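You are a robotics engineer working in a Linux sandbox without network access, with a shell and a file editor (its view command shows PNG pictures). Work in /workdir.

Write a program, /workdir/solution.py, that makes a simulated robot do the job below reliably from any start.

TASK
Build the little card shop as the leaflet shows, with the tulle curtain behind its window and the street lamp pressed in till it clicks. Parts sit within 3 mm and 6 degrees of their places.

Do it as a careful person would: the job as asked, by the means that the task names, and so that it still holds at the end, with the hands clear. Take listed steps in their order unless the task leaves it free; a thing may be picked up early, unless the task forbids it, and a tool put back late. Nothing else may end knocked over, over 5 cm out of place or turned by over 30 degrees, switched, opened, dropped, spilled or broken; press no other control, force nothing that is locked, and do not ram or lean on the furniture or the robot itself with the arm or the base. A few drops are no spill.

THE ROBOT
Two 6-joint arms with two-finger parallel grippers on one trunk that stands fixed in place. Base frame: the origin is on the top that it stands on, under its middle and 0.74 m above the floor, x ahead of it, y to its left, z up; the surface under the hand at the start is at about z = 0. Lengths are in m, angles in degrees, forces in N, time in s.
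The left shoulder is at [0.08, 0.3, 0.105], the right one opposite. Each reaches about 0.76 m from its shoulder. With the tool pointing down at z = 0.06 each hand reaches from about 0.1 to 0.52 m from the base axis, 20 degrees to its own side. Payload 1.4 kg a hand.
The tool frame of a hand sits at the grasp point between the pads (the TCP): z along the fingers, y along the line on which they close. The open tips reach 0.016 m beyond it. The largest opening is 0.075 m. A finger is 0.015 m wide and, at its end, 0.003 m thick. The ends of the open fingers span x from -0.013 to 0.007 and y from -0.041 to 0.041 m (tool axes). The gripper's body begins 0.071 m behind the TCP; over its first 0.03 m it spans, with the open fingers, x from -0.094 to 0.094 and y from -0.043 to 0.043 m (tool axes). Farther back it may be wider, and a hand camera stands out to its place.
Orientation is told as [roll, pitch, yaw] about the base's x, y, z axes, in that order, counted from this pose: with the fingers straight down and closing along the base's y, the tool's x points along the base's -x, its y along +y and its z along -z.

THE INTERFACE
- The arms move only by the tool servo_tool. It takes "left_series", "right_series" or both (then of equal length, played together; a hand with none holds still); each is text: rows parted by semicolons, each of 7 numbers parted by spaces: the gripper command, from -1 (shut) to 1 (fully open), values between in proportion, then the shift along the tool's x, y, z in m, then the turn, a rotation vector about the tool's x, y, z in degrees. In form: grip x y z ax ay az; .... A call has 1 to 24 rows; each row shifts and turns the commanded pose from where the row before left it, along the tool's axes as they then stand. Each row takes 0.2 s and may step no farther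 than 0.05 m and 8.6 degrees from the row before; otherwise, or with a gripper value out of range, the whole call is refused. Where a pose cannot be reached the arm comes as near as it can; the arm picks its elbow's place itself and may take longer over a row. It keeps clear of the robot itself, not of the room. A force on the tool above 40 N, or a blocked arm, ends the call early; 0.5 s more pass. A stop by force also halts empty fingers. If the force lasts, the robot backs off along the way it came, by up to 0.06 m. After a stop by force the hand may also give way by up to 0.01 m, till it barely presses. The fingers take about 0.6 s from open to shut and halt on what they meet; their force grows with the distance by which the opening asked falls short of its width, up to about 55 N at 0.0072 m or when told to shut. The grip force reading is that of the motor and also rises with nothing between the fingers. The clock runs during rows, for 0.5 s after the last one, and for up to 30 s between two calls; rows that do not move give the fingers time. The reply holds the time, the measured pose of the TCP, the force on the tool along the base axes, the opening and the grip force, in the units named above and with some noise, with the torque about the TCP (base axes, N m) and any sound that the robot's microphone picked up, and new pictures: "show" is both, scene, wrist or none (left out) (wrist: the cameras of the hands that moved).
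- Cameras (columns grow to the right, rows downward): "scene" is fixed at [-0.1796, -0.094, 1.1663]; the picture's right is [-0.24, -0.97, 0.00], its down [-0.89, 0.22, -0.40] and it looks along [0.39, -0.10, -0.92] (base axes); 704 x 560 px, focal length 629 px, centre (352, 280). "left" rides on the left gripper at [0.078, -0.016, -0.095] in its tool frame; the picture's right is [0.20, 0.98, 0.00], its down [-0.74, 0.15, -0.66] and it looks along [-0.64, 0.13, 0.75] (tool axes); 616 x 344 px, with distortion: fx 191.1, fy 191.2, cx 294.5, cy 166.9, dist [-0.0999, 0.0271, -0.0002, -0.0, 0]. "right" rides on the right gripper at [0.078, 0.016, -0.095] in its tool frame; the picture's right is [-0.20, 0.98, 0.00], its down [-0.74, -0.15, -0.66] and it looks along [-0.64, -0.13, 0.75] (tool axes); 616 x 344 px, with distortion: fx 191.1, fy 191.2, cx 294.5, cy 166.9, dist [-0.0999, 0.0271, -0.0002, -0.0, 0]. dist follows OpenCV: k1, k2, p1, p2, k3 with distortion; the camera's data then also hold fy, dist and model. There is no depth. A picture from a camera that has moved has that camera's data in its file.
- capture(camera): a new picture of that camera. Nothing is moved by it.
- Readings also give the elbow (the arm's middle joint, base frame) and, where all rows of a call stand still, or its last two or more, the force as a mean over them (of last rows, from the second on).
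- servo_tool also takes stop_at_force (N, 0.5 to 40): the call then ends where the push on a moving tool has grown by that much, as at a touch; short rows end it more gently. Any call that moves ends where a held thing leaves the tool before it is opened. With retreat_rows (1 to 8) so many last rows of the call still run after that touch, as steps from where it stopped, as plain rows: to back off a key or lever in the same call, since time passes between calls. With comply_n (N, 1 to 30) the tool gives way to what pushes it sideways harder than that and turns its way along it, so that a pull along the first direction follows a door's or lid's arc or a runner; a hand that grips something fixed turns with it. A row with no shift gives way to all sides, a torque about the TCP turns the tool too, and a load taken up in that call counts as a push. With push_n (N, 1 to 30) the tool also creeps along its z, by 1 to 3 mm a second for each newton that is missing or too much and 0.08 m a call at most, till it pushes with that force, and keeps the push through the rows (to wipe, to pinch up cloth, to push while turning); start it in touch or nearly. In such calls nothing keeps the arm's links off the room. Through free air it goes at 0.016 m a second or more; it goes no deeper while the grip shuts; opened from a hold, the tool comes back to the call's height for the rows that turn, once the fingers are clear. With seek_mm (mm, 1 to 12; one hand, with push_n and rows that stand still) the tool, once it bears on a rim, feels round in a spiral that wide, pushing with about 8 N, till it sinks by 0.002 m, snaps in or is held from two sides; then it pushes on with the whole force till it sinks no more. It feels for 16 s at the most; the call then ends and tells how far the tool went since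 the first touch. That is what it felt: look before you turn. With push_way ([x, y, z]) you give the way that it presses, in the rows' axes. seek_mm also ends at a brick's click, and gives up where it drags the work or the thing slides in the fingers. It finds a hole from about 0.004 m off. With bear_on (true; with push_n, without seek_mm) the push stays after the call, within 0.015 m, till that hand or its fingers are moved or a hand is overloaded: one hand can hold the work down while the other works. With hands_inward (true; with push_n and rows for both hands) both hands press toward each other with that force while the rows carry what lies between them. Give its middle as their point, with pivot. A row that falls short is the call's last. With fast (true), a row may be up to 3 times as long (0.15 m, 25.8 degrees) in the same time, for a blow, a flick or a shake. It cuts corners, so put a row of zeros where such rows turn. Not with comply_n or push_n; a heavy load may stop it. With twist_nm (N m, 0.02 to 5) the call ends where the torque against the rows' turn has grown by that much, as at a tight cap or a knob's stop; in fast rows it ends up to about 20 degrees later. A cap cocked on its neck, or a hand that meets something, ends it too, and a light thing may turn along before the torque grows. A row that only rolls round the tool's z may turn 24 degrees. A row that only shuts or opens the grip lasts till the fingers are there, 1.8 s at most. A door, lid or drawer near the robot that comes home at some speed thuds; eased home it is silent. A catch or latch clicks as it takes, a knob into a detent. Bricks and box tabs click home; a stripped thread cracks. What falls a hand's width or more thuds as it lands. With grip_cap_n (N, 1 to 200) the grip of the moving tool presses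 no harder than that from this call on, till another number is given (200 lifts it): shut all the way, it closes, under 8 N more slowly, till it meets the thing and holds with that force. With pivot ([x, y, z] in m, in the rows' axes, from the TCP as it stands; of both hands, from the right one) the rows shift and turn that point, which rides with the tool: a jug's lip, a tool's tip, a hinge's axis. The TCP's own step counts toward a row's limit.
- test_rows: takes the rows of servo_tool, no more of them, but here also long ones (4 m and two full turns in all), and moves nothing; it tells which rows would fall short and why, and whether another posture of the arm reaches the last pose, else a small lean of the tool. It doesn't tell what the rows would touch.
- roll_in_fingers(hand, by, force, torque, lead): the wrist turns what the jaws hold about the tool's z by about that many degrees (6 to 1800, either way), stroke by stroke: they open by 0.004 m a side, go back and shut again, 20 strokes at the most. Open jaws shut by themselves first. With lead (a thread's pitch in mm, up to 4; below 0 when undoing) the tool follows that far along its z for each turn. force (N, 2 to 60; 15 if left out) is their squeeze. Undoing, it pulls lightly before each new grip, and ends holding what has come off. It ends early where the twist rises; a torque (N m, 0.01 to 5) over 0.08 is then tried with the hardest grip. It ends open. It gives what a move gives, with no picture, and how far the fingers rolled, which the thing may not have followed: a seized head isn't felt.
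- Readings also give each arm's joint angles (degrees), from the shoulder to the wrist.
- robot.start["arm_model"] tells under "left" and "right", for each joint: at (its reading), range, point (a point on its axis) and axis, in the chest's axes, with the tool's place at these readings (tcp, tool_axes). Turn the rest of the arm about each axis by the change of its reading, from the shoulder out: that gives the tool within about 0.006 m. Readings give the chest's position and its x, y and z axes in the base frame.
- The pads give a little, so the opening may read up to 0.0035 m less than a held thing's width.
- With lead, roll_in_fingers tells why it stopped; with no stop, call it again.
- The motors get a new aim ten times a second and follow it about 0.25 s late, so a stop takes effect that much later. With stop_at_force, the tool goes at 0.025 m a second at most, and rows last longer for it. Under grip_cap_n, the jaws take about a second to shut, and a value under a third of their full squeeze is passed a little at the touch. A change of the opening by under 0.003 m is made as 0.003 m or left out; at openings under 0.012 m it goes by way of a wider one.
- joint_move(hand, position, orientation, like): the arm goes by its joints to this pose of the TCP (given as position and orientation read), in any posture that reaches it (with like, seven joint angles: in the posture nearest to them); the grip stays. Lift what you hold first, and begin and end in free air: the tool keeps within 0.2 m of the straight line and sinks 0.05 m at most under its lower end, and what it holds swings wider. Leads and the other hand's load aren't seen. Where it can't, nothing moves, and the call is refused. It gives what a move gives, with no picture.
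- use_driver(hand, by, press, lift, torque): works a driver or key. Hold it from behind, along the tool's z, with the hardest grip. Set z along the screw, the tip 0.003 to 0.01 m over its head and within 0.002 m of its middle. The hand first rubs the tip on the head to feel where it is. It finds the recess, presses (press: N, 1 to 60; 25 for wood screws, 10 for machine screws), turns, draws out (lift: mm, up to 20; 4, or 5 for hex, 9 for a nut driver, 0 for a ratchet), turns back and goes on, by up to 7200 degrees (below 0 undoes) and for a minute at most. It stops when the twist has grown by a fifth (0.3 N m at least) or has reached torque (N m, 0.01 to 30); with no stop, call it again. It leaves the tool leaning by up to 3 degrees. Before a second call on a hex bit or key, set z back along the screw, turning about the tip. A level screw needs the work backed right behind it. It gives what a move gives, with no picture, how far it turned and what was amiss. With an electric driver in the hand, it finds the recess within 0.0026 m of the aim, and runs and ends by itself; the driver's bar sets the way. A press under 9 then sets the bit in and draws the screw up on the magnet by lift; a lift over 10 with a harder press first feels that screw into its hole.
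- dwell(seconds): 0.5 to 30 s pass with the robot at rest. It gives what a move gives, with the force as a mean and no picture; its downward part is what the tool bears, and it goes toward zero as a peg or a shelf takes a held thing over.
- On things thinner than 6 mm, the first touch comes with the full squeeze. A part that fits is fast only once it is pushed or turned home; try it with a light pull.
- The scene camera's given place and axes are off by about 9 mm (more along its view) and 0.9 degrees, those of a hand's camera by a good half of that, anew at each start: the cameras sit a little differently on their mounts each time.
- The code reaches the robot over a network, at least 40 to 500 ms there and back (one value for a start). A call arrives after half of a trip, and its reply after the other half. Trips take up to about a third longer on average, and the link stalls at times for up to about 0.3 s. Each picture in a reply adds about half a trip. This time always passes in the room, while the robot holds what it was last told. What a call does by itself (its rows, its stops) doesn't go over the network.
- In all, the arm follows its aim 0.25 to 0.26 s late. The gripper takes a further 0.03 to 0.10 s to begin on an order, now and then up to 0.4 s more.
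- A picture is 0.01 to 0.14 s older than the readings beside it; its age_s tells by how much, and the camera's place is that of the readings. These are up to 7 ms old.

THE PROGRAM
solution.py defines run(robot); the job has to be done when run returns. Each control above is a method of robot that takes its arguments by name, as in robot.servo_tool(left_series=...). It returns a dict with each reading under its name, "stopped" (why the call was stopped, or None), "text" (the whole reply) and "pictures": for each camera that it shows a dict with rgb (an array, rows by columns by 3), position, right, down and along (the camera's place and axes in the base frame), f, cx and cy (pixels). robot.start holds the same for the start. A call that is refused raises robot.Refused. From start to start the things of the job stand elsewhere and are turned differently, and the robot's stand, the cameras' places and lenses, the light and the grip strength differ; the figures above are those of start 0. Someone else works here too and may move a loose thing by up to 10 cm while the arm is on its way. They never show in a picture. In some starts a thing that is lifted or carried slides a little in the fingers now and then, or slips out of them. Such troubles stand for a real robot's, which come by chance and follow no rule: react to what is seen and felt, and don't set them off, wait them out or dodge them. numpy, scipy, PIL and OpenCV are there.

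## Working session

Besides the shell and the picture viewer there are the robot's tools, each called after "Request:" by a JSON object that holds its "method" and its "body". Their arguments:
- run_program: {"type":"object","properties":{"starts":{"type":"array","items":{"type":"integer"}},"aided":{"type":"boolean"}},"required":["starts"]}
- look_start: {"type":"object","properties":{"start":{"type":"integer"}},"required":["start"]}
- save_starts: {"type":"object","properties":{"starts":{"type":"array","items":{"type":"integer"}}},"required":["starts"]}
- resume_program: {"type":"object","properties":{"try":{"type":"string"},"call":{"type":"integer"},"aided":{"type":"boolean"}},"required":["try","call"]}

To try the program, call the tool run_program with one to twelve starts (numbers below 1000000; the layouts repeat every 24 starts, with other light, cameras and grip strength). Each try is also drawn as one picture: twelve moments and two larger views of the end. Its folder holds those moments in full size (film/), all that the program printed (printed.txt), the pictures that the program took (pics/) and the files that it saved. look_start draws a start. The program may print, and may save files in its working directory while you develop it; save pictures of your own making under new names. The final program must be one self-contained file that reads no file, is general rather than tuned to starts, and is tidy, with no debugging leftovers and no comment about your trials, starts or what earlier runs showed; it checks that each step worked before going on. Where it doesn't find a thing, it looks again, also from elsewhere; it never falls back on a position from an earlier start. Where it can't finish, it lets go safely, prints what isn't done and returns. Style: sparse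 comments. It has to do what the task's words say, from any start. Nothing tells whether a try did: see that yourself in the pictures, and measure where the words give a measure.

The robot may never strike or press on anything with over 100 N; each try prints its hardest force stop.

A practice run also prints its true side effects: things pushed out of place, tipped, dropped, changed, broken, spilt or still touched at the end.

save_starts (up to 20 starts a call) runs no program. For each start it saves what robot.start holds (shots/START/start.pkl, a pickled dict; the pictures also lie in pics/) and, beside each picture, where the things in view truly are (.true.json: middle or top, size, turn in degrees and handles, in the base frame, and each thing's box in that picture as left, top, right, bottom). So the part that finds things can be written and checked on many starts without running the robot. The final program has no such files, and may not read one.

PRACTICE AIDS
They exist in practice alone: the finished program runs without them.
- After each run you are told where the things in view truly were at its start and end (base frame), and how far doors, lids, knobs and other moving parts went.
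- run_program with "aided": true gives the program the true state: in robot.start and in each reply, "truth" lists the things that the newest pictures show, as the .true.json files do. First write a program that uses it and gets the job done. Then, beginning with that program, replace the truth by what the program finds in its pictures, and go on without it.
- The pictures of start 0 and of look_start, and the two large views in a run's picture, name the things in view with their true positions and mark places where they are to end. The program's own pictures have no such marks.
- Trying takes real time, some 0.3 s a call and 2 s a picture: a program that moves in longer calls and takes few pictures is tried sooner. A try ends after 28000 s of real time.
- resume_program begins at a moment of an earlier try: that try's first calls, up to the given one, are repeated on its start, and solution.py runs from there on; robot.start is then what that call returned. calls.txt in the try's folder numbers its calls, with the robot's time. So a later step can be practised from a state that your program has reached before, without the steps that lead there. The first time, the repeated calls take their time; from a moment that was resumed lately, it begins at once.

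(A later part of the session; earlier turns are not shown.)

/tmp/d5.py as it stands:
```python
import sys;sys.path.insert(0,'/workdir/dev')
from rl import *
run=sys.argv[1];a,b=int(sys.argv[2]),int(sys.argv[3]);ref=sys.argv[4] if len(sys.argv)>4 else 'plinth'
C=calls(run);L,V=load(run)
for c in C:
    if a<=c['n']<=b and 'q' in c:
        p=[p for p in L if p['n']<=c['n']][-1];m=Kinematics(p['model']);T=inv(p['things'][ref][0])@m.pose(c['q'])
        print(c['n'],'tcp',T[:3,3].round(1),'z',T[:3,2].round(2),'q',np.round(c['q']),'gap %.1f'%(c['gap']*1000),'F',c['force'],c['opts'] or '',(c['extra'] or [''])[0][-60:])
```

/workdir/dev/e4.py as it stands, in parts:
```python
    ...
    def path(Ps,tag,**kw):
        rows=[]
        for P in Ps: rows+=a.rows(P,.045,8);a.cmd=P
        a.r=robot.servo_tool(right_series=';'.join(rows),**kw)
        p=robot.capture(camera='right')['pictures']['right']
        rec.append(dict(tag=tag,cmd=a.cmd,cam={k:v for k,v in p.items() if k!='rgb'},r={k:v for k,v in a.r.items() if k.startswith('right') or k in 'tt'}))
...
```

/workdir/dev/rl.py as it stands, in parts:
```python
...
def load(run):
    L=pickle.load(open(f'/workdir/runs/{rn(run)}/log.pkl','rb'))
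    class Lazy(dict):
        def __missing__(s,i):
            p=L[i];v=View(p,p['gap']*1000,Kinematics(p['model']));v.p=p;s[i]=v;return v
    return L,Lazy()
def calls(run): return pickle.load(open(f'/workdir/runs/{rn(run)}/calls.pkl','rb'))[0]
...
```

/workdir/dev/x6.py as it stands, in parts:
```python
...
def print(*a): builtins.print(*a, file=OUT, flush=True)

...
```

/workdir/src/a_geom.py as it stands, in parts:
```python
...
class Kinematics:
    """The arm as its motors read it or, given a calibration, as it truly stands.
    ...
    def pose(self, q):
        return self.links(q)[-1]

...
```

View /tmp/o.png

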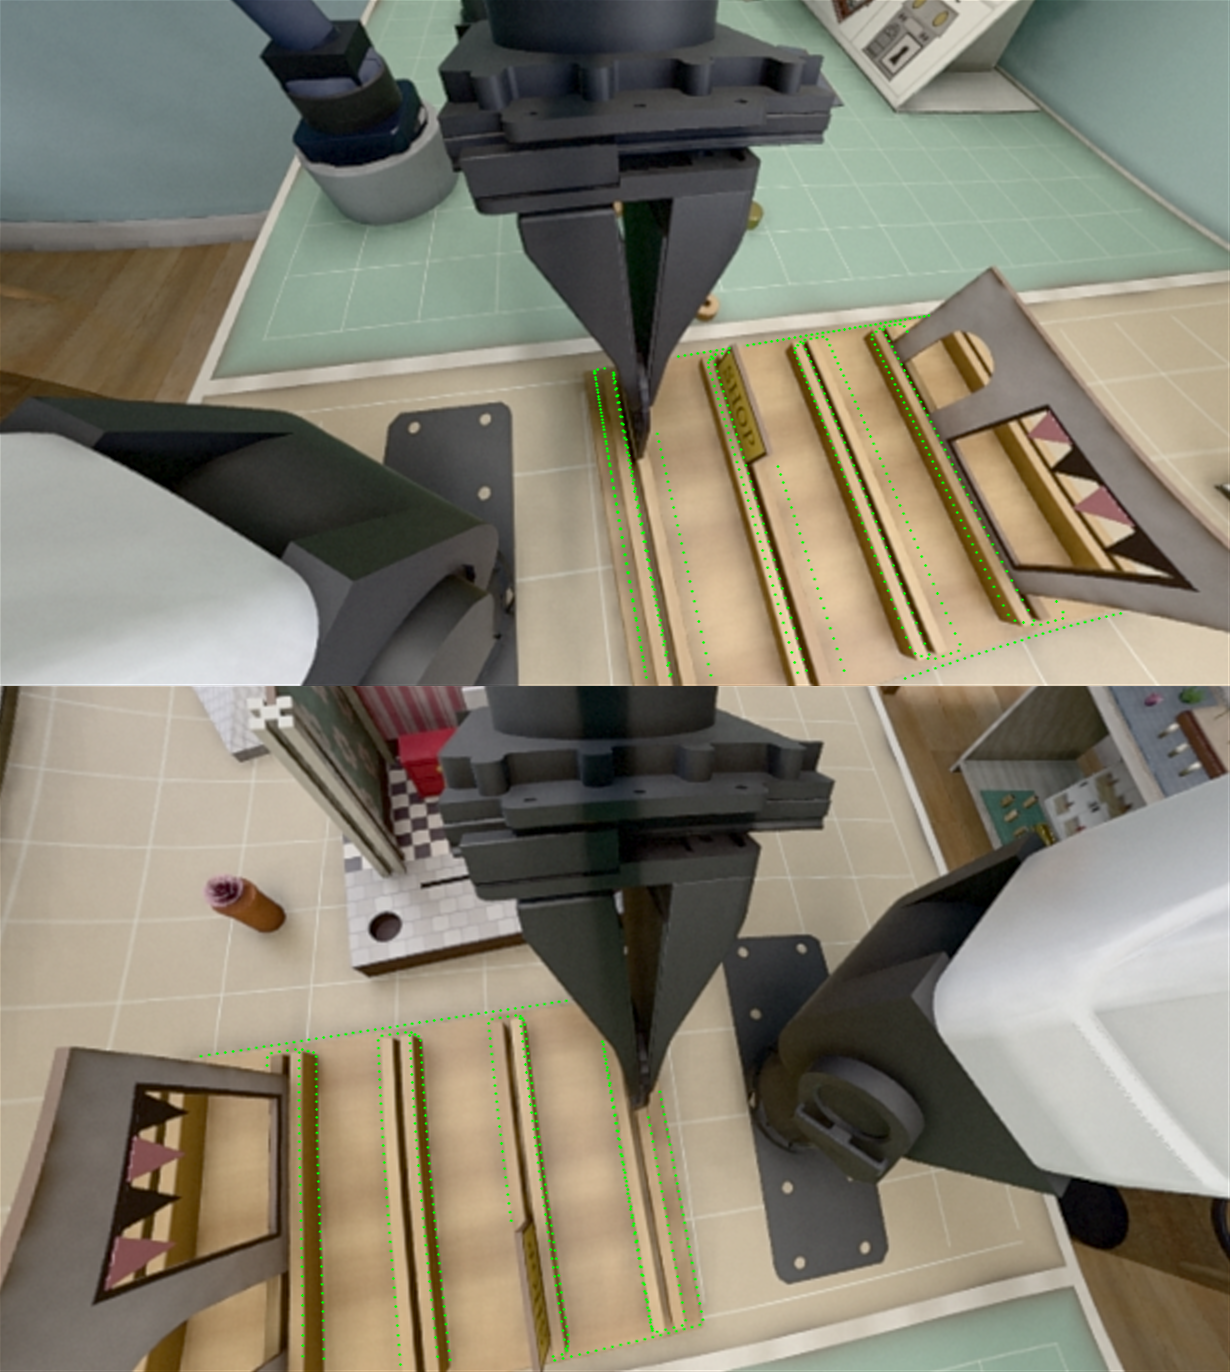

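```bash
cd /workdir && grep -v "^   plinth\|locate" runs/032_start21/dev.txt | sed -n '/^== curtain/,/^== rear/p' | cut -c1-150 | head -56; python /tmp/d5.py 32_21 186 205
```

```text
== curtain cost 0.7 tilt -5 [18.  0. 77.] to [26. -8. 16.] pic 53 call 160
   take [0.21 0.09 3.38 0.35 0.49 0.13] [-0.03  0.    3.38 -0.    0.51 -0.  ]
   gap 1.9 force 58 call 171
   lower -2 [-0.14  0.81  8.6  -0.21  0.32  0.21] F [2.5, 0.4, 9.1]
   lower 23 [ 0.32  1.09 24.03 -0.12  0.02  0.11] F [-0.1, -0.2, -1.0]
   lower -2 [-0.15 -1.22  0.8  -0.23  0.51  0.21] F [0.8, -0.7, 3.1]
   press 6 [ 0.2  -1.03  0.6  -0.23  0.51  0.21] F [1.4, -0.6, 7.3]
   wedge [-0.32 -0.53  1.04 -0.04  0.76 -1.93] F [1.6, 0.3, -0.1]
 examine curtain 0.55 [ 0.7  0.3  0.1 10.4 -0.1 -0.2] TRUE [  0.05   6.88   0.   360.  ] tilt 11 pic 69 [0.55 0.45]
The curtain does not stand right; it is taken again.
== curtain cost 6.5 tilt -30 [-18.   0.  77.] to [26. -8. 16.] pic 69 call 227
   take [ 1.58 -0.27  4.24  0.61  0.32  0.16] [1.88 0.   4.2  0.   0.41 0.  ]
   press 6 [ 1.68 -1.6   0.03  0.18  0.43  0.56] F [2.5, -1.6, 5.3]
   wedge [ 1.59 -2.29  2.05 -0.03  0.61  3.25] F [1.5, 1.1, 0.2]
 examine curtain 0.58 [ 0.5 -0.6  0.4 11.2 -0.  -0.1] TRUE [-0.    5.97 -0.    0.  ] tilt 11 pic 81 [0.58 0.51]
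The curtain does not stand right; it is taken again.
== curtain cost 5.9 tilt 5 [18.  0. 77.] to [26. -8. 16.] pic 81 call 266
   take [-2.97  0.18  1.54  0.4   0.53  0.12] [-2.8   0.    1.53 -0.    0.54 -0.  ]
   press 6 [ 0.21 -1.26  0.55  0.59  0.66  0.39] F [1.7, -0.5, 6.6]
   wedge [ 0.29 -0.37  1.22  0.68  1.   -2.  ] F [-0.5, -1.2, 0.0]
 examine curtain 0.62 [-0.   0.6 -0.1 10.5 -0.1 -0.3] TRUE [  0.03   6.42  -0.   360.  ] tilt 11 pic 93 [0.62 0.46]
The curtain does not stand right; it is taken again.
== curtain cost 6.4 tilt -30 [-18.   0.  77.] to [26. -8. 16.] pic 93 call 302
   take [ 0.16 -0.38  6.87  0.49  0.68  0.15] [-0.24  0.    6.85  0.    0.76  0.  ]
   press 6 [ 0.35 -1.34 -0.42  0.32  0.03  0.25] F [2.1, -0.7, 4.7]
   wedge [-0.14 -1.81  2.12  0.05  0.42  3.39] F [1.9, 0.7, 0.7]
 examine curtain 0.60 [ 0.4  0.2 -0.1 11.4  0.1  0.1] TRUE [ -0.95   7.3   -0.   360.  ] tilt 11 pic 105 [0.6  0.59]
The curtain does not stand right; it is taken again.
== curtain cost 6.2 tilt -30 [-18.   0.  77.] to [26. -8. 16.] pic 105 call 339
   take [-1.   -0.18  7.47  0.47  0.47  0.08] [ 0.24  0.    7.44 -0.    0.52  0.  ]
   press 6 [ 1.05 -1.96 -0.93  0.44  0.02  0.1 ] F [-1.5, -1.6, 4.1]
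   wedge [ 1.7  -1.59  0.74  1.3   0.42 -2.72] F [-0.8, -1.7, -1.0]
 examine curtain 0.59 [ 0.8  0.4  0.1 11.4 -0.1  0.1] TRUE [-0.47  6.85  0.    0.  ] tilt 11 pic 117 [0.59 0.59]
The curtain does not stand right; it is taken again.
== curtain cost 6.4 tilt -30 [-18.   0.  77.] to [26. -8. 16.] pic 117 call 376
   take [-0.44 -0.23  6.36  0.46  0.22  0.17] [0.29 0.   6.34 0.   0.29 0.  ]
   press 6 [ 1.49 -1.88 -0.06  0.47  0.73  0.19] F [-0.5, -1.4, 2.6]
   wedge [ 1.35 -3.13  1.94  0.34  1.21  3.22] F [0.9, 0.4, -0.2]
 examine curtain 0.57 [-0.   0.7 -0.8 11.5  0.   0.2] TRUE [-0.07  7.3  -0.    0.  ] tilt 11 pic 129 [0.57 0.57]
The curtain does not stand right; it is taken again.
== curtain cost 6.2 tilt -30 [-18.   0.  77.] to [26. -8. 16.] pic 129 call 412
   take [-2.02 -0.32  6.92  0.44  0.38  0.12] [-0.66  0.    6.9   0.    0.43  0.  ]
   press 6 [ 1.   -1.88  1.75 -0.18  0.57  0.42] F [0.6, 0.0, 0.9]
   wedge [ 2.34 -1.99  4.39  0.56  1.15 -3.05] F [-1.0, -2.2, -1.0]
 examine curtain 0.59 [ -0.1  -1.5  -0.4 -10.9  -0.2  -0.1] TRUE [  0.5   -6.56   0.   360.  ] tilt 11 pic 141 [0.59 0.49]
The curtain does not stand right; it is taken again.
== curtain cost 1.5 tilt -5 [18.  0. 77.] to [26. -8. 16.] pic 141 call 451
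   take [-6.97 -0.25  6.87  0.24  0.37  0.06] [-5.46  0.    6.87  0.    0.37 -0.  ]
   press 6 [ 1.77  0.26 -0.85  0.58  0.36  0.05] F [0.0, -0.3, 2.3]
   wedge [ 1.37 -1.08  0.09  0.39  0.71  2.57] F [-0.6, -0.2, -0.8]
 examine curtain 0.50 [-0.2  0.7 -0.8 10.8  0.1 -0.1] TRUE [0.37 6.4  0.   0.  ] tilt 11 pic 153 [0.5  0.42]
The curtain does not stand right; it is taken again.
== curtain cost 5.9 tilt -30 [-18.   0.  77.] to [26. -8. 16.] pic 153 call 490
   take [-4.26 -0.6   7.57  0.42  0.59 -0.09] [-2.81  0.    7.56  0.    0.61  0.  ]
   press 6 [ 0.44 -3.7  -0.68 -0.26  1.1   0.89] F [2.8, -0.9, 1.7]
   wedge [ 2.1  -4.8   0.28  0.02  1.55 -3.42] F [-2.2, -1.9, -0.9]
186 tcp [ 7.1 -9.4 97.2] z [ 0.1   0.   -0.99] q [ -4.   6. 104.  68.  92.  25.] gap 1.9 F [2.5, 0.4, 9.1]  
187 tcp [  7.1  -9.5 112.8] z [ 0.1  0.  -1. ] q [ -5.   6. 101.  72.  92.  25.] gap 1.9 F [-0.1, -0.2, -1.0]  
188 tcp [  7.1  -9.5 112.7] z [ 0.1  0.  -1. ] q [ -5.   6. 101.  71.  92.  25.] gap 1.9 F [-0.7, -0.7, -1.7]  
189 tcp [  7.6  -9.3 102.8] z [ 0.12  0.01 -0.99] q [ -4.   5. 104.  68.  92.  25.] gap 1.9 F [2.5, -0.3, 0.1]  
190 tcp [  7.4 -10.  102.6] z [ 0.12  0.01 -0.99] q [ -4.   5. 104.  68.  92.  25.] gap 1.9 F [-2.3, 0.1, -1.7]  
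191 tcp [  8.2  -9.5 103.5] z [ 0.12  0.01 -0.99] q [ -4.   5. 104.  68.  92.  25.] gap 1.9 F [-0.2, 0.1, 0.0]  
192 tcp [  7.7  -8.1 103.7] z [ 0.12  0.01 -0.99] q [ -4.   5. 104.  68.  92.  25.] gap 1.9 F [1.3, -0.4, 0.1]  
193 tcp [  6.   -8.  103.9] z [ 0.12  0.01 -0.99] q [ -4.   5. 104.  68.  92.  25.] gap 1.9 F [-0.7, 0.0, -0.6]  
194 tcp [  6.4  -8.  103.9] z [ 0.12  0.01 -0.99] q [ -4.   5. 104.  68.  92.  25.] gap 1.9 F [-0.8, -0.3, -0.6]  
195 tcp [  8.2  -9.1 104.7] z [ 0.12  0.01 -0.99] q [ -4.   5. 104.  68.  92.  25.] gap 1.9 F [2.2, -0.8, 0.6]  
196 tcp [  7.6  -8.4 104.7] z [ 0.12  0.01 -0.99] q [ -4.   5. 104.  68.  92.  25.] gap 1.9 F [0.8, -0.6, -0.8]  
197 tcp [ 7.7 -8.1 97.2] z [ 0.1  -0.   -0.99] q [ -4.   6. 104.  68.  92.  25.] gap 1.9 F [-1.3, -0.8, 2.2]  
198 tcp [ 6.9 -7.4 89.4] z [ 0.11  0.   -0.99] q [ -4.   6. 106.  66.  92.  25.] gap 1.9 F [0.8, -0.7, 3.1]  
199 tcp [ 6.5 -7.6 89.2] z [ 0.11  0.   -0.99] q [ -4.   6. 106.  66.  92.  25.] gap 1.9 F [1.4, -0.6, 7.3]  
200 tcp [ 6.7 -7.1 89.5] z [ 0.11 -0.   -0.99] q [ -4.   6. 106.  66.  93.  27.] gap 2.2 F [1.6, 0.3, -0.1]  
201 tcp [ 6.3 -6.8 89.5] z [ 0.11 -0.   -0.99] q [ -4.   6. 106.  66.  93.  27.] gap 1.9 F [0.0, -0.9, -0.5]  
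202 tcp [ 6.1 -6.5 89.5] z [ 0.11 -0.   -0.99] q [ -4.   6. 106.  66.  93.  27.] gap 1.9 F [0.2, -0.3, -0.4]  
203 tcp [ 6.1 -6.5 89.4] z [ 0.11 -0.01 -0.99] q [ -4.   6. 106.  66.  93.  27.] gap 2.9 F [1.7, -0.4, 0.5] {'grip_cap_n': 1} 
204 tcp [ 6.2 -6.3 89.4] z [ 0.11 -0.   -0.99] q [ -4.   6. 106.  66.  93.  27.] gap 12.8 F [-0.6, 0.0, -0.5] {'grip_cap_n': 200} 
205 tcp [  5.5  -5.1 133.1] z [ 0.12 -0.   -0.99] q [-3.  5. 97. 75. 93. 27.] gap 12.8 F [-0.6, -1.0, -1.5]  
```

```bash
cd /workdir && grep -v "locate" runs/032_start9/dev.txt | sed -n '/^== rear wall/,/^== left/p' | grep -v "lower \(89\|9[0-9]\|10[0-9]\)" | cut -c1-110 | awk 'NR<16 || (NR>40 && NR<75)'; python /tmp/c1.py 32_9 2>&1 | head -20; sed -n 1,30p /tmp/c1.py
```

```text
== rear wall cost 0.7 tilt -15 [ 0.  0. 66.] to [  0.  62. 101.] pic 99 call 319
   take [ 2.41  0.72  2.87 -0.15  0.17  0.29] [2.93 0.   2.86 0.   0.21 0.  ]
   load 102 0.51 0.64 [-0.75  2.   -0.75] SLID
   gap 2.0 force 50 call 330
   plinth [ 205.05 -430.57   -0.48   83.11] [ 72.   312.97  76.51  68.     7.58]
   plinth [ 205.77 -430.14   -0.15   83.34] [ 77.   322.45  71.94  70.     7.73]
   plinth [ 206.18 -430.1    -0.19   83.42] [ 76.   311.39  74.3   70.     7.08]
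   lower 75 [ 0.25  0.34 78.71 -0.53  0.89  0.08] F [0.4, -0.5, 1.0]
   lower 75 [ 0.27  0.39 78.9  -0.63  0.78  0.11] F [-0.2, -1.4, 1.1]
   lower 75 [-0.65 -5.89 81.81 -1.24  1.32 -0.11] F [-0.1, 0.9, 2.2]
   plinth [ 206.05 -430.48   -0.18   83.28] [ 62.   311.27  80.39  59.     5.26]
   lower 75 [ 0.87  0.22 79.67 -0.47  0.77  0.02] F [0.3, -1.3, 0.4]
   lower 75 [ 0.04  0.89 78.74 -0.68  0.66 -0.13] F [0.7, -0.5, 1.3]
   lower 75 [ 2.19  2.05 84.67 -1.23  1.48  0.03] F [0.1, -0.7, 6.1]
   plinth [ 206.03 -430.17   -0.09   83.33] [ 70.   305.09  80.94  67.     6.74]
   lower 2 [ 5.74 -0.34  9.82 -0.84 -0.38 -0.14] F [1.6, 0.8, 3.7]
   lower 16 [ 8.24 -5.26 25.15 -1.42 -0.46 -0.1 ] F [-1.5, -0.7, -1.2]
   lower 2 [ 2.1  -0.2   9.92 -0.84 -0.38  0.06] F [1.4, 0.6, 2.2]
   lower 16 [ 3.49 -5.32 26.48 -1.23 -0.47  0.06] F [-1.7, -1.2, -1.2]
   lower 2 [ 4.85  1.1   9.92 -0.85 -0.56 -0.15] F [-0.9, -0.5, 2.4]
   lower 16 [ 8.   -3.95 26.55 -1.33 -0.53 -0.12] F [-2.3, -0.7, -2.1]
   lower 2 [ 1.4   1.17  9.06 -0.36 -0.39 -0.07] F [1.7, 0.6, 1.3]
   lower 16 [ 4.09 -3.37 24.39 -1.14 -0.56 -0.07] F [-1.5, -0.4, -1.5]
   load 120 0.49 0.64 [ 1.75  1.   -2.5 ] SLID
   lower 2 [ 8.65  0.19  2.48  0.15 -0.02  0.05] F [2.2, 1.5, -0.5]
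   lower -3 [11.06  0.41 -0.13  0.15 -0.11  0.14] F [1.3, 1.4, 1.1]
   press 6 [11.55  1.45 -2.6   0.74 -0.01  0.22] F [0.0, -0.5, 3.2]
 examine rear wall 0.61 [13.5  0.3 -0.2  5.  -0.  -0.2]  pic 132 [0.61]
== rear wall cost 0.7 tilt -15 [ 0.  0. 66.] to [  0.  62. 101.] pic 132 call 726
   take [5.24 0.72 7.58 0.15 0.64 0.34] [6.95 0.   7.55 0.   0.66 0.  ]
   gap 2.0 force 50 call 737
   plinth [ 205.25 -430.95   -0.23   83.08] [ 68.   320.8   95.12  66.     5.33]
   plinth [ 205.6  -430.9     0.08   83.19] [ 68.   322.18  86.58  67.     6.56]
   plinth [ 206.23 -429.88   -0.16   83.39] [ 68.   294.99  84.59  66.     6.2 ]
   lower 75 [-6.44 -2.45 85.48  1.13 -1.29  0.22] F [-0.8, -3.1, 7.3]
   lower 75 [-4.97 -2.99 85.33  1.34 -1.38  0.28] F [1.7, -1.0, 6.3]
   lower 75 [-4.15  3.85 85.62  1.27 -1.52 -0.02] F [0.5, -0.4, 7.0]
   plinth [ 206.5  -430.05   -0.25   83.39] [ 68.   301.39  78.3   68.     7.69]
   lower 75 [-4.69 -1.85 83.32  1.24 -1.38  0.35] F [1.1, -0.5, 5.3]
   lower 75 [-3.83 -2.88 82.57  0.88 -0.86  0.03] F [0.5, -2.1, 7.2]
   lower 75 [-4.39 -2.26 83.12  1.24 -1.28  0.05] F [0.2, 0.0, 5.8]
   plinth [ 206.2  -430.25   -0.12   83.28] [ 71.   298.11  84.93  67.     6.34]
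   lower 75 [-1.88 -0.3  79.38  0.57 -0.9   0.06] F [0.1, -0.7, 1.2]
   lower 75 [-3.85 -0.98 82.93  1.14 -1.11  0.23] F [0.3, -1.1, 5.6]
   lower 75 [ 1.89 -0.78 80.68  0.88 -0.97 -0.26] F [0.1, -0.9, 3.0]
   plinth [ 206.36 -429.84   -0.17   83.38] [ 74.   285.27  78.06  67.     7.08]
   lower 75 [-4.22 -0.43 83.06  1.32 -1.4   0.19] F [-0.1, -0.7, 6.4]
   lower 75 [ 0.03  1.18 82.76  1.16 -1.08  0.23] F [0.2, -0.7, 6.9]
   lower 75 [-3.22 -1.37 82.76  0.95 -1.29  0.27] F [-1.0, -1.1, 5.8]
start 4
  55      tilt true 2 est 0.5 z [0.006, 0.084] est foot 6.9 err(part frame) [-0.5  1.  -0.2] q [ 57.  -9. 112.  82.  91. -25.]
  56      tilt true 2 est 0.1 z [0.006, 0.084] est foot 6.2 err(part frame) [-1.6  3.1  0.5] q [ 57. -10. 118.  76.  92. -25.]
  57 held tilt true 0 est 0.3 z [0.006, 0.084] est foot 6.8 err(part frame) [-2.3  2.2 -0.1] q [ 57. -10. 124.  69.  93. -25.]
  58 held tilt true 17 est 17.6 z [0.126, 0.219] est foot 135.3 err(part frame) [-1.5  0.5 -0.3] q [ 56. -26. 105.  87.  92. -26.]
  59 held tilt true 13 est 12.8 z [0.128, 0.219] est foot 135.0 err(part frame) [-0.4  0.4  0.4] q [-5. -6. 90. 87. 93.  3.]
  60 held tilt true 2 est 1.6 z [0.025, 0.104] est foot 26.1 err(part frame) [-2.5  1.  -0.2] q [ -6.   5. 106.  73.  93.   3.]
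  61 held tilt true 2 est 2.3 z [0.022, 0.102] est foot 23.0 err(part frame) [-0.2  0.5  0.2] q [ -7.   4. 107.  71.  93.   3.]
  62 held tilt true 2 est 2.2 z [0.023, 0.103] est foot 24.2 err(part frame) [-1.7  1.4  0.1] q [ -6.   4. 107.  71.  92.   3.]
  63 held tilt true 2 est 2.2 z [0.023, 0.104] est foot 24.9 err(part frame) [-1.1  0.5  0.4] q [ -6.   4. 107.  71.  92.   3.]
  64 held tilt true 2 est 1.4 z [0.022, 0.102] est foot 23.1 err(part frame) [-1.4  0.9  0.2] q [ -5.   4. 107.  72.  91.   4.]
  65 held tilt true 2 est 1.4 z [0.021, 0.101] est foot 21.7 err(part frame) [-1.4 -0.1  0.5] q [ -5.   4. 107.  71.  91.   4.]
  66      tilt true 1 est 0.1 z [0.008, 0.086] est foot 8.4 err(part frame) [0.6 0.8 0. ] q [-5.  4. 99. 80. 92.  2.]
  67      tilt true 1 est 0.1 z [0.008, 0.086] est foot 8.4 err(part frame) [0.6 0.8 0. ] q [-8. -3. 94. 76. 83.  7.]
  68      tilt true 1 est 0.1 z [0.008, 0.086] est foot 8.4 err(part frame) [0.6 0.8 0. ] q [ 49. -59. 143.  64. 129. -79.]
start 15
  59      tilt true 2 est 0.1 z [0.006, 0.084] est foot 6.9 err(part frame) [ 1.8  2.9 -0.9] q [ 32. -29. 123.  83.  84. -52.]
  60      tilt true 2 est 0.1 z [0.006, 0.084] est foot 6.8 err(part frame) [ 2.5  3.6 -0.8] q [ 32. -30. 128.  79.  84. -52.]
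  61 held tilt true 0 est 0.2 z [0.006, 0.084] est foot 6.7 err(part frame) [ 2.2  1.1 -0.7] q [ 33. -29. 135.  72.  84. -52.]
  62 held tilt true 28 est 28.7 z [0.123, 0.208] est foot 131.6 err(part frame) [ 5.1  3.8 -1.1] q [ 24. -56. 119.  87.  79. -60.]
import sys;sys.path.insert(0,'/workdir/dev')
from rl import *
for s in (4,15,16,6,9,21):
    L,V=load('26_%d'%s);E=episodes(L)['curtain']
    print('start',s)
    for i in E[:14]:
        p=L[i];T,loc=p['things']['curtain'];t=tr(p,'curtain');c=true_centre(p,'curtain')
        if not t: continue
        mid=apply(T,[(0,0,39)])[0]
        R=T[:3,:3]
        print(' ',i,'held' if loc is not None else '    ','tilt true',t[0]['tilt'],'est %.1f'%tilt_of(T),'z',t[0]['foot_top_z'],'est foot %.1f'%T[2,3], 'err(part frame)',None if c is None else (R.T@(c-mid)).round(1), 'q',p['q'].round(0))
```

```bash
cd /workdir && cat > /tmp/d6.py <<'E'
import sys;sys.path.insert(0,'/workdir/dev')
from rl import *
run=sys.argv[1];a,b=int(sys.argv[2]),int(sys.argv[3]);C=calls(run);L,V=load(run);m=Kinematics(L[-1]['model']);prev=None
for c in C:
    if 'q' in c:
        if a<=c['n']<=b: print(c['n'],'q',np.round(c['q']),'dq',np.round(c['q']-prev,1)[1:4],'q-aim',np.round(c['q']-c['aim'],1),'sag',np.round(c['sag'],1),'z %.1f'%m.pose(c['q'])[2,3],'Fz',c['force'][2],'S' if c['opts'].get('stop_at_force') else '')
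        prev=c['q']
    elif a<=c['n']<=b: print(c['n'],c['kind'])
E
python /tmp/d6.py 32_9 319 352 | sed 's/  */ /g'
```

```text
320 q [ 15. 22. 74. 80. 75. -81.] dq [ 47.1 -57.1 5.8] q-aim [ 0.6 0.2 -1.7 1.1 0.3 -0. ] sag [ 0.5 0.4 -0.5 0.9 0. 0.6] z 137.2 Fz -2.3 
322 q [ 15. 22. 78. 76. 75. -81.] dq [-0.1 3.9 -3.7] q-aim [ 0.4 1.2 -2.4 1.7 0. 0.3] sag [ 0.5 0.4 -0.5 0.9 0. 0.6] z 120.4 Fz 1.4 
324 q [ 17. 22. 89. 65. 75. -79.] dq [ -0.1 10.5 -10.9] q-aim [ 0.4 -0.2 -1.2 1. 0. 0.4] sag [ 0.5 0.4 -0.5 0.9 0. 0.6] z 74.8 Fz 0.7 S
325 q [ 17. 21. 88. 65. 75. -79.] dq [-0. -0.2 -0. ] q-aim [ 0.5 0.4 -0.7 0.8 -0.1 0.6] sag [ 0.5 0.4 -0.5 0.9 0. 0.6] z 75.7 Fz -1.6 
326 q [ 17. 21. 89. 65. 75. -79.] dq [-0.1 0.1 0.1] q-aim [ 0.6 0.3 -0.5 1. -0.1 0.7] sag [ 0.5 0.4 -0.5 0.9 0. 0.6] z 75.7 Fz 0.4 
328 q [ 17. 21. 85. 69. 75. -79.] dq [-0. -3.9 3.5] q-aim [ 0.6 0.8 -0.7 0.5 0.1 0.7] sag [ 0.5 0.4 -0.5 0.9 0. 0.6] z 92.7 Fz -1.6 
329 q [ 17. 20. 63. 87. 75. -79.] dq [ -1.1 -21.6 18.4] q-aim [ 0.4 1.5 -1.8 1.5 -0.1 0.5] sag [ 0.5 0.4 -0.5 0.9 0. 0.6] z 193.5 Fz -2.5 
331 q [ 17. 20. 63. 87. 75. -79.] dq [-0.7 0.1 -0.7] q-aim [ 0.5 1.2 -1.9 1.3 0. 0.5] sag [ 0.5 0.4 -0.5 0.9 0. 0.6] z 197.6 Fz 0.6 
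332 servo_tool
333 q [-53. -26. 106. 87. 101. 44.] dq [-46. 42.8 0.9] q-aim [ 1. 0.5 -1.6 1.3 -0.4 0.3] sag [ 0.5 0.4 -0.5 0.9 0. 0.6] z 197.1 Fz 1.6 
335 q [-54. -27. 109. 85. 101. 42.] dq [-0.7 3.3 -2.2] q-aim [ 0.9 0.3 -1.3 1.7 0.1 0.7] sag [ 0.5 0.4 -0.5 0.9 0. 0.6] z 185.0 Fz 1.5 
337 q [-54. -27. 109. 86. 101. 42.] dq [-0. -0.1 0.4] q-aim [ 0.6 0.4 -0.6 1.2 -0.1 0.6] sag [ 0.5 0.4 -0.5 0.9 0. 0.6] z 185.5 Fz -1.1 
338 q [-54. -30. 112. 83. 101. 42.] dq [-2.6 2.9 -2.6] q-aim [ 0.4 0.1 -1.2 1.5 -0.3 0.2] sag [ 0.5 0.4 -0.5 0.9 0. 0.6] z 179.4 Fz 1.8 
339 q [-54. -30. 112. 83. 101. 42.] dq [-0.2 -0.1 0.3] q-aim [ 0.7 0.3 -0.6 1.1 -0. 0.7] sag [ 0.5 0.4 -0.5 0.9 0. 0.6] z 180.2 Fz -0.7 
341 q [-54. -30. 112. 84. 101. 42.] dq [ 0. -0.1 0.2] q-aim [ 0.5 0.3 -0.7 1.4 0.1 0.7] sag [ 0.5 0.4 -0.5 0.9 0. 0.6] z 180.4 Fz -0.6 
342 q [-53. -30. 112. 83. 101. 42.] dq [-0.3 0.1 -0.3] q-aim [ 0.5 0. -0.6 1.2 0. 0.2] sag [ 0.5 0.4 -0.5 1.1 0. 0.6] z 180.7 Fz -1.6 
343 q [-54. -30. 112. 83. 101. 42.] dq [-0.1 -0.1 0.1] q-aim [ 0.3 -0.1 -0.6 1.4 -0. 0.3] sag [ 0.5 0.4 -0.5 1.1 0. 0.5] z 181.2 Fz 0.9 
344 q [-54. -30. 112. 83. 101. 42.] dq [-0. -0. -0.2] q-aim [ 0.4 -0.1 -0.7 1.4 -0.1 0.3] sag [ 0.4 0.4 -0.5 1.2 0. 0.4] z 181.4 Fz -0.5 
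345 q [-54. -30. 112. 83. 101. 42.] dq [ 0.1 -0.1 -0. ] q-aim [ 0.3 -0. -0.7 1.4 -0.1 0.2] sag [ 0.4 0.4 -0.5 1.3 0. 0.4] z 181.5 Fz -1.5 
346 q [-54. -24. 112. 83. 101. 42.] dq [5.6 0. 0.1] q-aim [ 0.4 -0.1 -0.7 1.5 -0.2 0.4] sag [ 0.4 0.4 -0.5 1.3 0. 0.4] z 168.4 Fz -3.1 
347 q [-53. -29. 115. 81. 101. 43.] dq [-4.2 2.8 -2.1] q-aim [ 0.5 -0. -1.3 1.9 0.2 0.3] sag [ 0.4 0.4 -0.5 1.3 0. 0.4] z 166.2 Fz 1.0 
348 q [-54. -26. 108. 86. 101. 42.] dq [ 2.5 -6.7 4.7] q-aim [ 0.4 -0.1 -0.5 1.1 -0. 0.2] sag [ 0.4 0.4 -0.5 1.3 0. 0.4] z 188.7 Fz -2.3 
349 q [-54. -26. 108. 86. 101. 42.] dq [-0. -0.1 -0. ] q-aim [ 0.4 0.4 -0.6 1.3 0. 0.5] sag [ 0.4 0.4 -0.5 1.3 0. 0.4] z 189.1 Fz -1.9 
350 q [-53. -29. 112. 83. 101. 43.] dq [-3.1 3.9 -2.7] q-aim [ 0.8 0.3 -1.4 1.8 0. 0.6] sag [ 0.4 0.4 -0.5 1.3 0. 0.4] z 179.7 Fz 1.9 
351 q [-53. -30. 112. 83. 101. 43.] dq [-0.5 -0.1 0. ] q-aim [ 0.6 -0. -0.6 1.4 0. 0.5] sag [ 0.4 0.4 -0.5 1.3 0. 0.4] z 181.1 Fz -0.5 
352 q [-53. -30. 112. 83. 101. 43.] dq [ 0. -0. 0.3] q-aim [ 0.8 -0. -0.6 1.5 0.1 0.9] sag [ 0.4 0.4 -0.5 1.3 0. 0.4] z 180.9 Fz -0.3 
```

```bash
cd /workdir; wc -l src/*.py; cat dev/hook.py; cat dev/x6.py
```

```text
  174 src/a_geom.py
  112 src/b_shape.py
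  183 src/c_parts.py
  197 src/d_view.py
  142 src/e_board.py
   60 src/e_search.py
   28 src/f_calib.py
  216 src/g_arm.py
   59 src/h_plan.py
  294 src/i_bench.py
  220 src/j_build.py
  207 src/k_job.py
 1892 total


# ================================================================ dev
import pickle, time
np.set_printoptions(precision=2, suppress=True, linewidth=170)
LOG = []; TAG = ['']; TRUTH = {}
NAMES = {'counter': 'little shop counter', 'dress form': 'little dress form', 'lamp': 'little street lamp', 'roof': 'lattice roof',
         'chimney': 'brick chimney', 'left pot': 'little rose pot', 'right pot': 'little rose pot', 'curtain': 'tulle curtain',
         'rear wall': 'striped rear wall', 'left wall': 'short side wall', 'right wall': 'short side wall', 'gate': 'arched gate',
         'front wall': 'shop front wall', 'sign': 'roof sign', 'plinth': 'shop plinth'}
B = [None]


def note_truth(r):
    d = {}
    for t in r.get('truth') or []:
        T = shift(t['centre'][0] * 1000, t['centre'][1] * 1000, t['foot_top_z'][0] * 1000) @ turn('z', t['yaw'])
        if not any(np.linalg.norm(T - U) < 3 for U, _ in d.get(t['name'], [])):
            d.setdefault(t['name'], []).append((T, t))
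    TRUTH.update(d)
    return d


def _look(self):
    r = self.robot.capture(camera='right'); p = dict(r['pictures']['right']); note_truth(r); b = B[0]
    v = View(p, self.gap, self.model); v.index = len(LOG)
    p.update(tag=TAG[0], gap=self.gap / 1000, truth=r.get('truth'), q=self.q, aim=self.aim, model=self.model.values,
             things={t.name: (t.pose, t.local if t is b.load else None) for t in [b.plinth, b.rack] + b.parts if t.local is not None and (t.base is not b.rack or b.rack.local is not None)}, n=COUNT[0], site=b.site.pose if b.load else None, shown=getattr(b, 'shown', None))
    LOG.append(p)
    return v
Arm.look = _look


def save():
    pickle.dump(LOG, open('log.pkl', 'wb'))


def true_in_plinth(name, near=None):
    P = TRUTH['shop plinth'][0][0]
    l = [(vector(inv(P) @ T)[[0, 1, 2, 5]], t['tilt']) for T, t in TRUTH.get(NAMES[name], [])]
    return l if near is None or not l else min(l, key=lambda x: np.linalg.norm(x[0][:2] - near[:2, 3]))


def extra(r):
    return [l[:230] for l in r['text'].split('\n') if not l.startswith(('left', 'chest', 'right_', 't:', 'truth', 'right joints'))]


CALLS = []; STATES = {}; RESUME = None; COUNT = [0]


class Spy:
    def __init__(self, robot): self._r = robot
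    def __getattr__(self, k):
        f = getattr(self._r, k)
        if k not in ('servo_tool', 'capture', 'joint_move', 'dwell', 'test_rows'): return f
        def g(**kw):
            COUNT[0] += 1
            r = f(**kw)
            if k not in ('capture', 'test_rows'):
                CALLS.append(dict(n=COUNT[0], kind=k, tag=TAG[0], t=r['t'], force=r['right_ft_force'], torque=r['right_wrist_torque'], gap=r['right_finger_gap'], extra=extra(r), stopped=r['stopped'],
                                  joints=r['right_joint angles'], opts={a: v for a, v in kw.items() if a != 'right_series'}))
                if r['stopped'] or CALLS[-1]['extra']: print('   !! call', COUNT[0], r['stopped'], CALLS[-1]['extra'])
            return r
        return g


_send = Arm.send
def _send2(self, path, **o):
    _send(self, path, **o); CALLS[-1].update(aim=self.aim.copy(), q=self.q.copy(), sag=self.sag.copy())
Arm.send = _send2


def snapshot(b):
    a = b.arm
    STATES[COUNT[0]] = pickle.loads(pickle.dumps(dict(n=COUNT[0], tag=TAG[0], model=a.model.values, arm={k: getattr(a, k) for k in ('aim', 'sag', 'opening', 'in_step')}, load=b.load and b.load.name,
        b={k: v for k, v in vars(b).items() if k in ('shown', 'grip', 'margin', 'grasp', 'twist', 'shaken')}, unchecked=[p.name for p in b.unchecked], imprint=vars(b.imprint) if b.load else None, flags={t.name: (t.seated, t.dropped) for t in b.parts}, truth=TRUTH,
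        things={t.name: ('arm' if t.base is a else t.base and t.base.name, t.local) for t in [b.plinth, b.rack] + b.parts},
        site=b.load and (b.site.host and b.site.host.name, b.site.mouth, b.site.depth, b.site.attitude))))
    return COUNT[0]


def restore(b, S):
    a = b.arm; a.model = Kinematics(S['model']); vars(a).update(S['arm']); vars(b).update(S['b']); COUNT[0] = S['n']; TRUTH.update(S['truth'])
    by = {t.name: t for t in [b.plinth, b.rack] + b.parts}; by['arm'] = a; by[None] = None
    for n, (base, local) in S['things'].items(): by[n].base, by[n].local = by[base], local
    if S['site']: b.site = Site(by[S['site'][0]], *S['site'][1:])
    b.load = by[S['load']]; b.unchecked = [by[n] for n in S.get('unchecked', [])]
    for n, f in S['flags'].items(): by[n].seated, by[n].dropped = f
    if b.load: b.imprint = Imprint.__new__(Imprint); vars(b.imprint).update(S['imprint'])


def save():
    pickle.dump(LOG, open('log.pkl', 'wb')); pickle.dump((CALLS, STATES), open('calls.pkl', 'wb'))

import builtins
def print(*a): builtins.print(*a, file=OUT, flush=True)

def wrap_print(name, show, cls=Builder, before=False):
    f = getattr(cls, name)
    def g(self, *a, **k):
        if before: show(self, *a)
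        r = f(self, *a, **k)
        if not before: show(self, *a)
        return r
    setattr(cls, name, g)
def rel(b): return vector(inv(b.site.pose) @ b.load.pose)
def F(b): return b.arm.reply['right_ft_force']
def truth_of(b, part):
    if not TRUTH or 'shop plinth' not in TRUTH or part.base is b.rack: return ''
    want = inv(b.plinth.pose) @ part.pose; t = true_in_plinth(part.name, want)
    return 'TRUE %s tilt %s' % (t[0] - vector(want)[[0, 1, 2, 5]], t[1]) if len(t) else ''
def show_load(b, v):
    d = getattr(b.imprint, 'dbg', None); b.imprint.dbg = None
    if d and d[1] > d[0] + .04: print('   load', len(LOG) - 1, '%.2f %.2f' % d[:2], d[2], 'SLID' if d[1] >= d[0] + .1 else '')
wrap_print('lower', lambda b, h: print('   lower %.0f' % h, rel(b), 'F', F(b)))
wrap_print('wedge', lambda b: print('   wedge', rel(b), 'F', F(b)))
wrap_print('check_load', show_load)
wrap_print('track_plinth', lambda b, v: print('   plinth', vector(b.plinth.pose)[[0, 1, 2, 5]], np.array(v.dbg).round(2)))
wrap_print('locate', lambda b, t, *a: print('   locate', t.name, len(LOG) - 1, '%.2f' % b.support, vector(t.pose)[[0, 1, 2, 5]]))
wrap_print('search', lambda b, t, *a: print('   search', t.name, '%.2f %.2f' % b.found, '' if t.local is None else 'tilt %.0f' % tilt_of(t.pose)))
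wrap_print('press', lambda a, p, f: print('   press', f, rel(B[0]), 'F', F(B[0])), Arm)
wrap_print('close_on', lambda b, p, g: print('==', p.name, 'cost %.1f' % b.cost, 'tilt %.0f' % np.degrees(np.arcsin(g[2, 0])), g[:3, 3], 'to', np.round(b.site.mouth), 'pic', len(LOG), 'call', COUNT[0]), before=True)
wrap_print('lift', lambda b, d: print('   gap %.1f force %.0f' % (b.arm.gap, b.arm.reply['right_grip_force']), 'call', snapshot(b)))
wrap_print('take', lambda b, p, g: print('   take', vector(b.shown @ g), vector(p.local @ g)))
wrap_print('examine', lambda b, p: print(' examine', p.name, '%.2f' % b.seen[0], b.seen[1].round(1), truth_of(b, p), 'pic', len(LOG), np.round(b.seen[2], 2)))
wrap_print('click_in', lambda b: (b.arm.look(), print(' clicked', truth_of(b, b.load))))
wrap_print('advance', lambda b, p: (TAG.__setitem__(0, p.name), snapshot(b)), before=True)
wrap_print('recover', lambda b, t: print(' recover', COUNT[0], len(LOG)), before=True)
wrap_print('survey', lambda b: TAG.__setitem__(0, 'survey'), before=True)
_init = Builder.__init__
def _init2(self, robot):
    _init(self, robot); B[0] = self
    if RESUME: restore(self, RESUME); self.survey = lambda: None
Builder.__init__ = _init2
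_run = run


def run(robot):
    global OUT; OUT = open('dev.txt', 'w')
    try:
        _run(Spy(robot)); B[0].arm.look(); print('t', B[0].arm.reply['t'])
    except Exception:
        import traceback; print('CRASH', traceback.format_exc())
    finally:
        save(); OUT.close()
```

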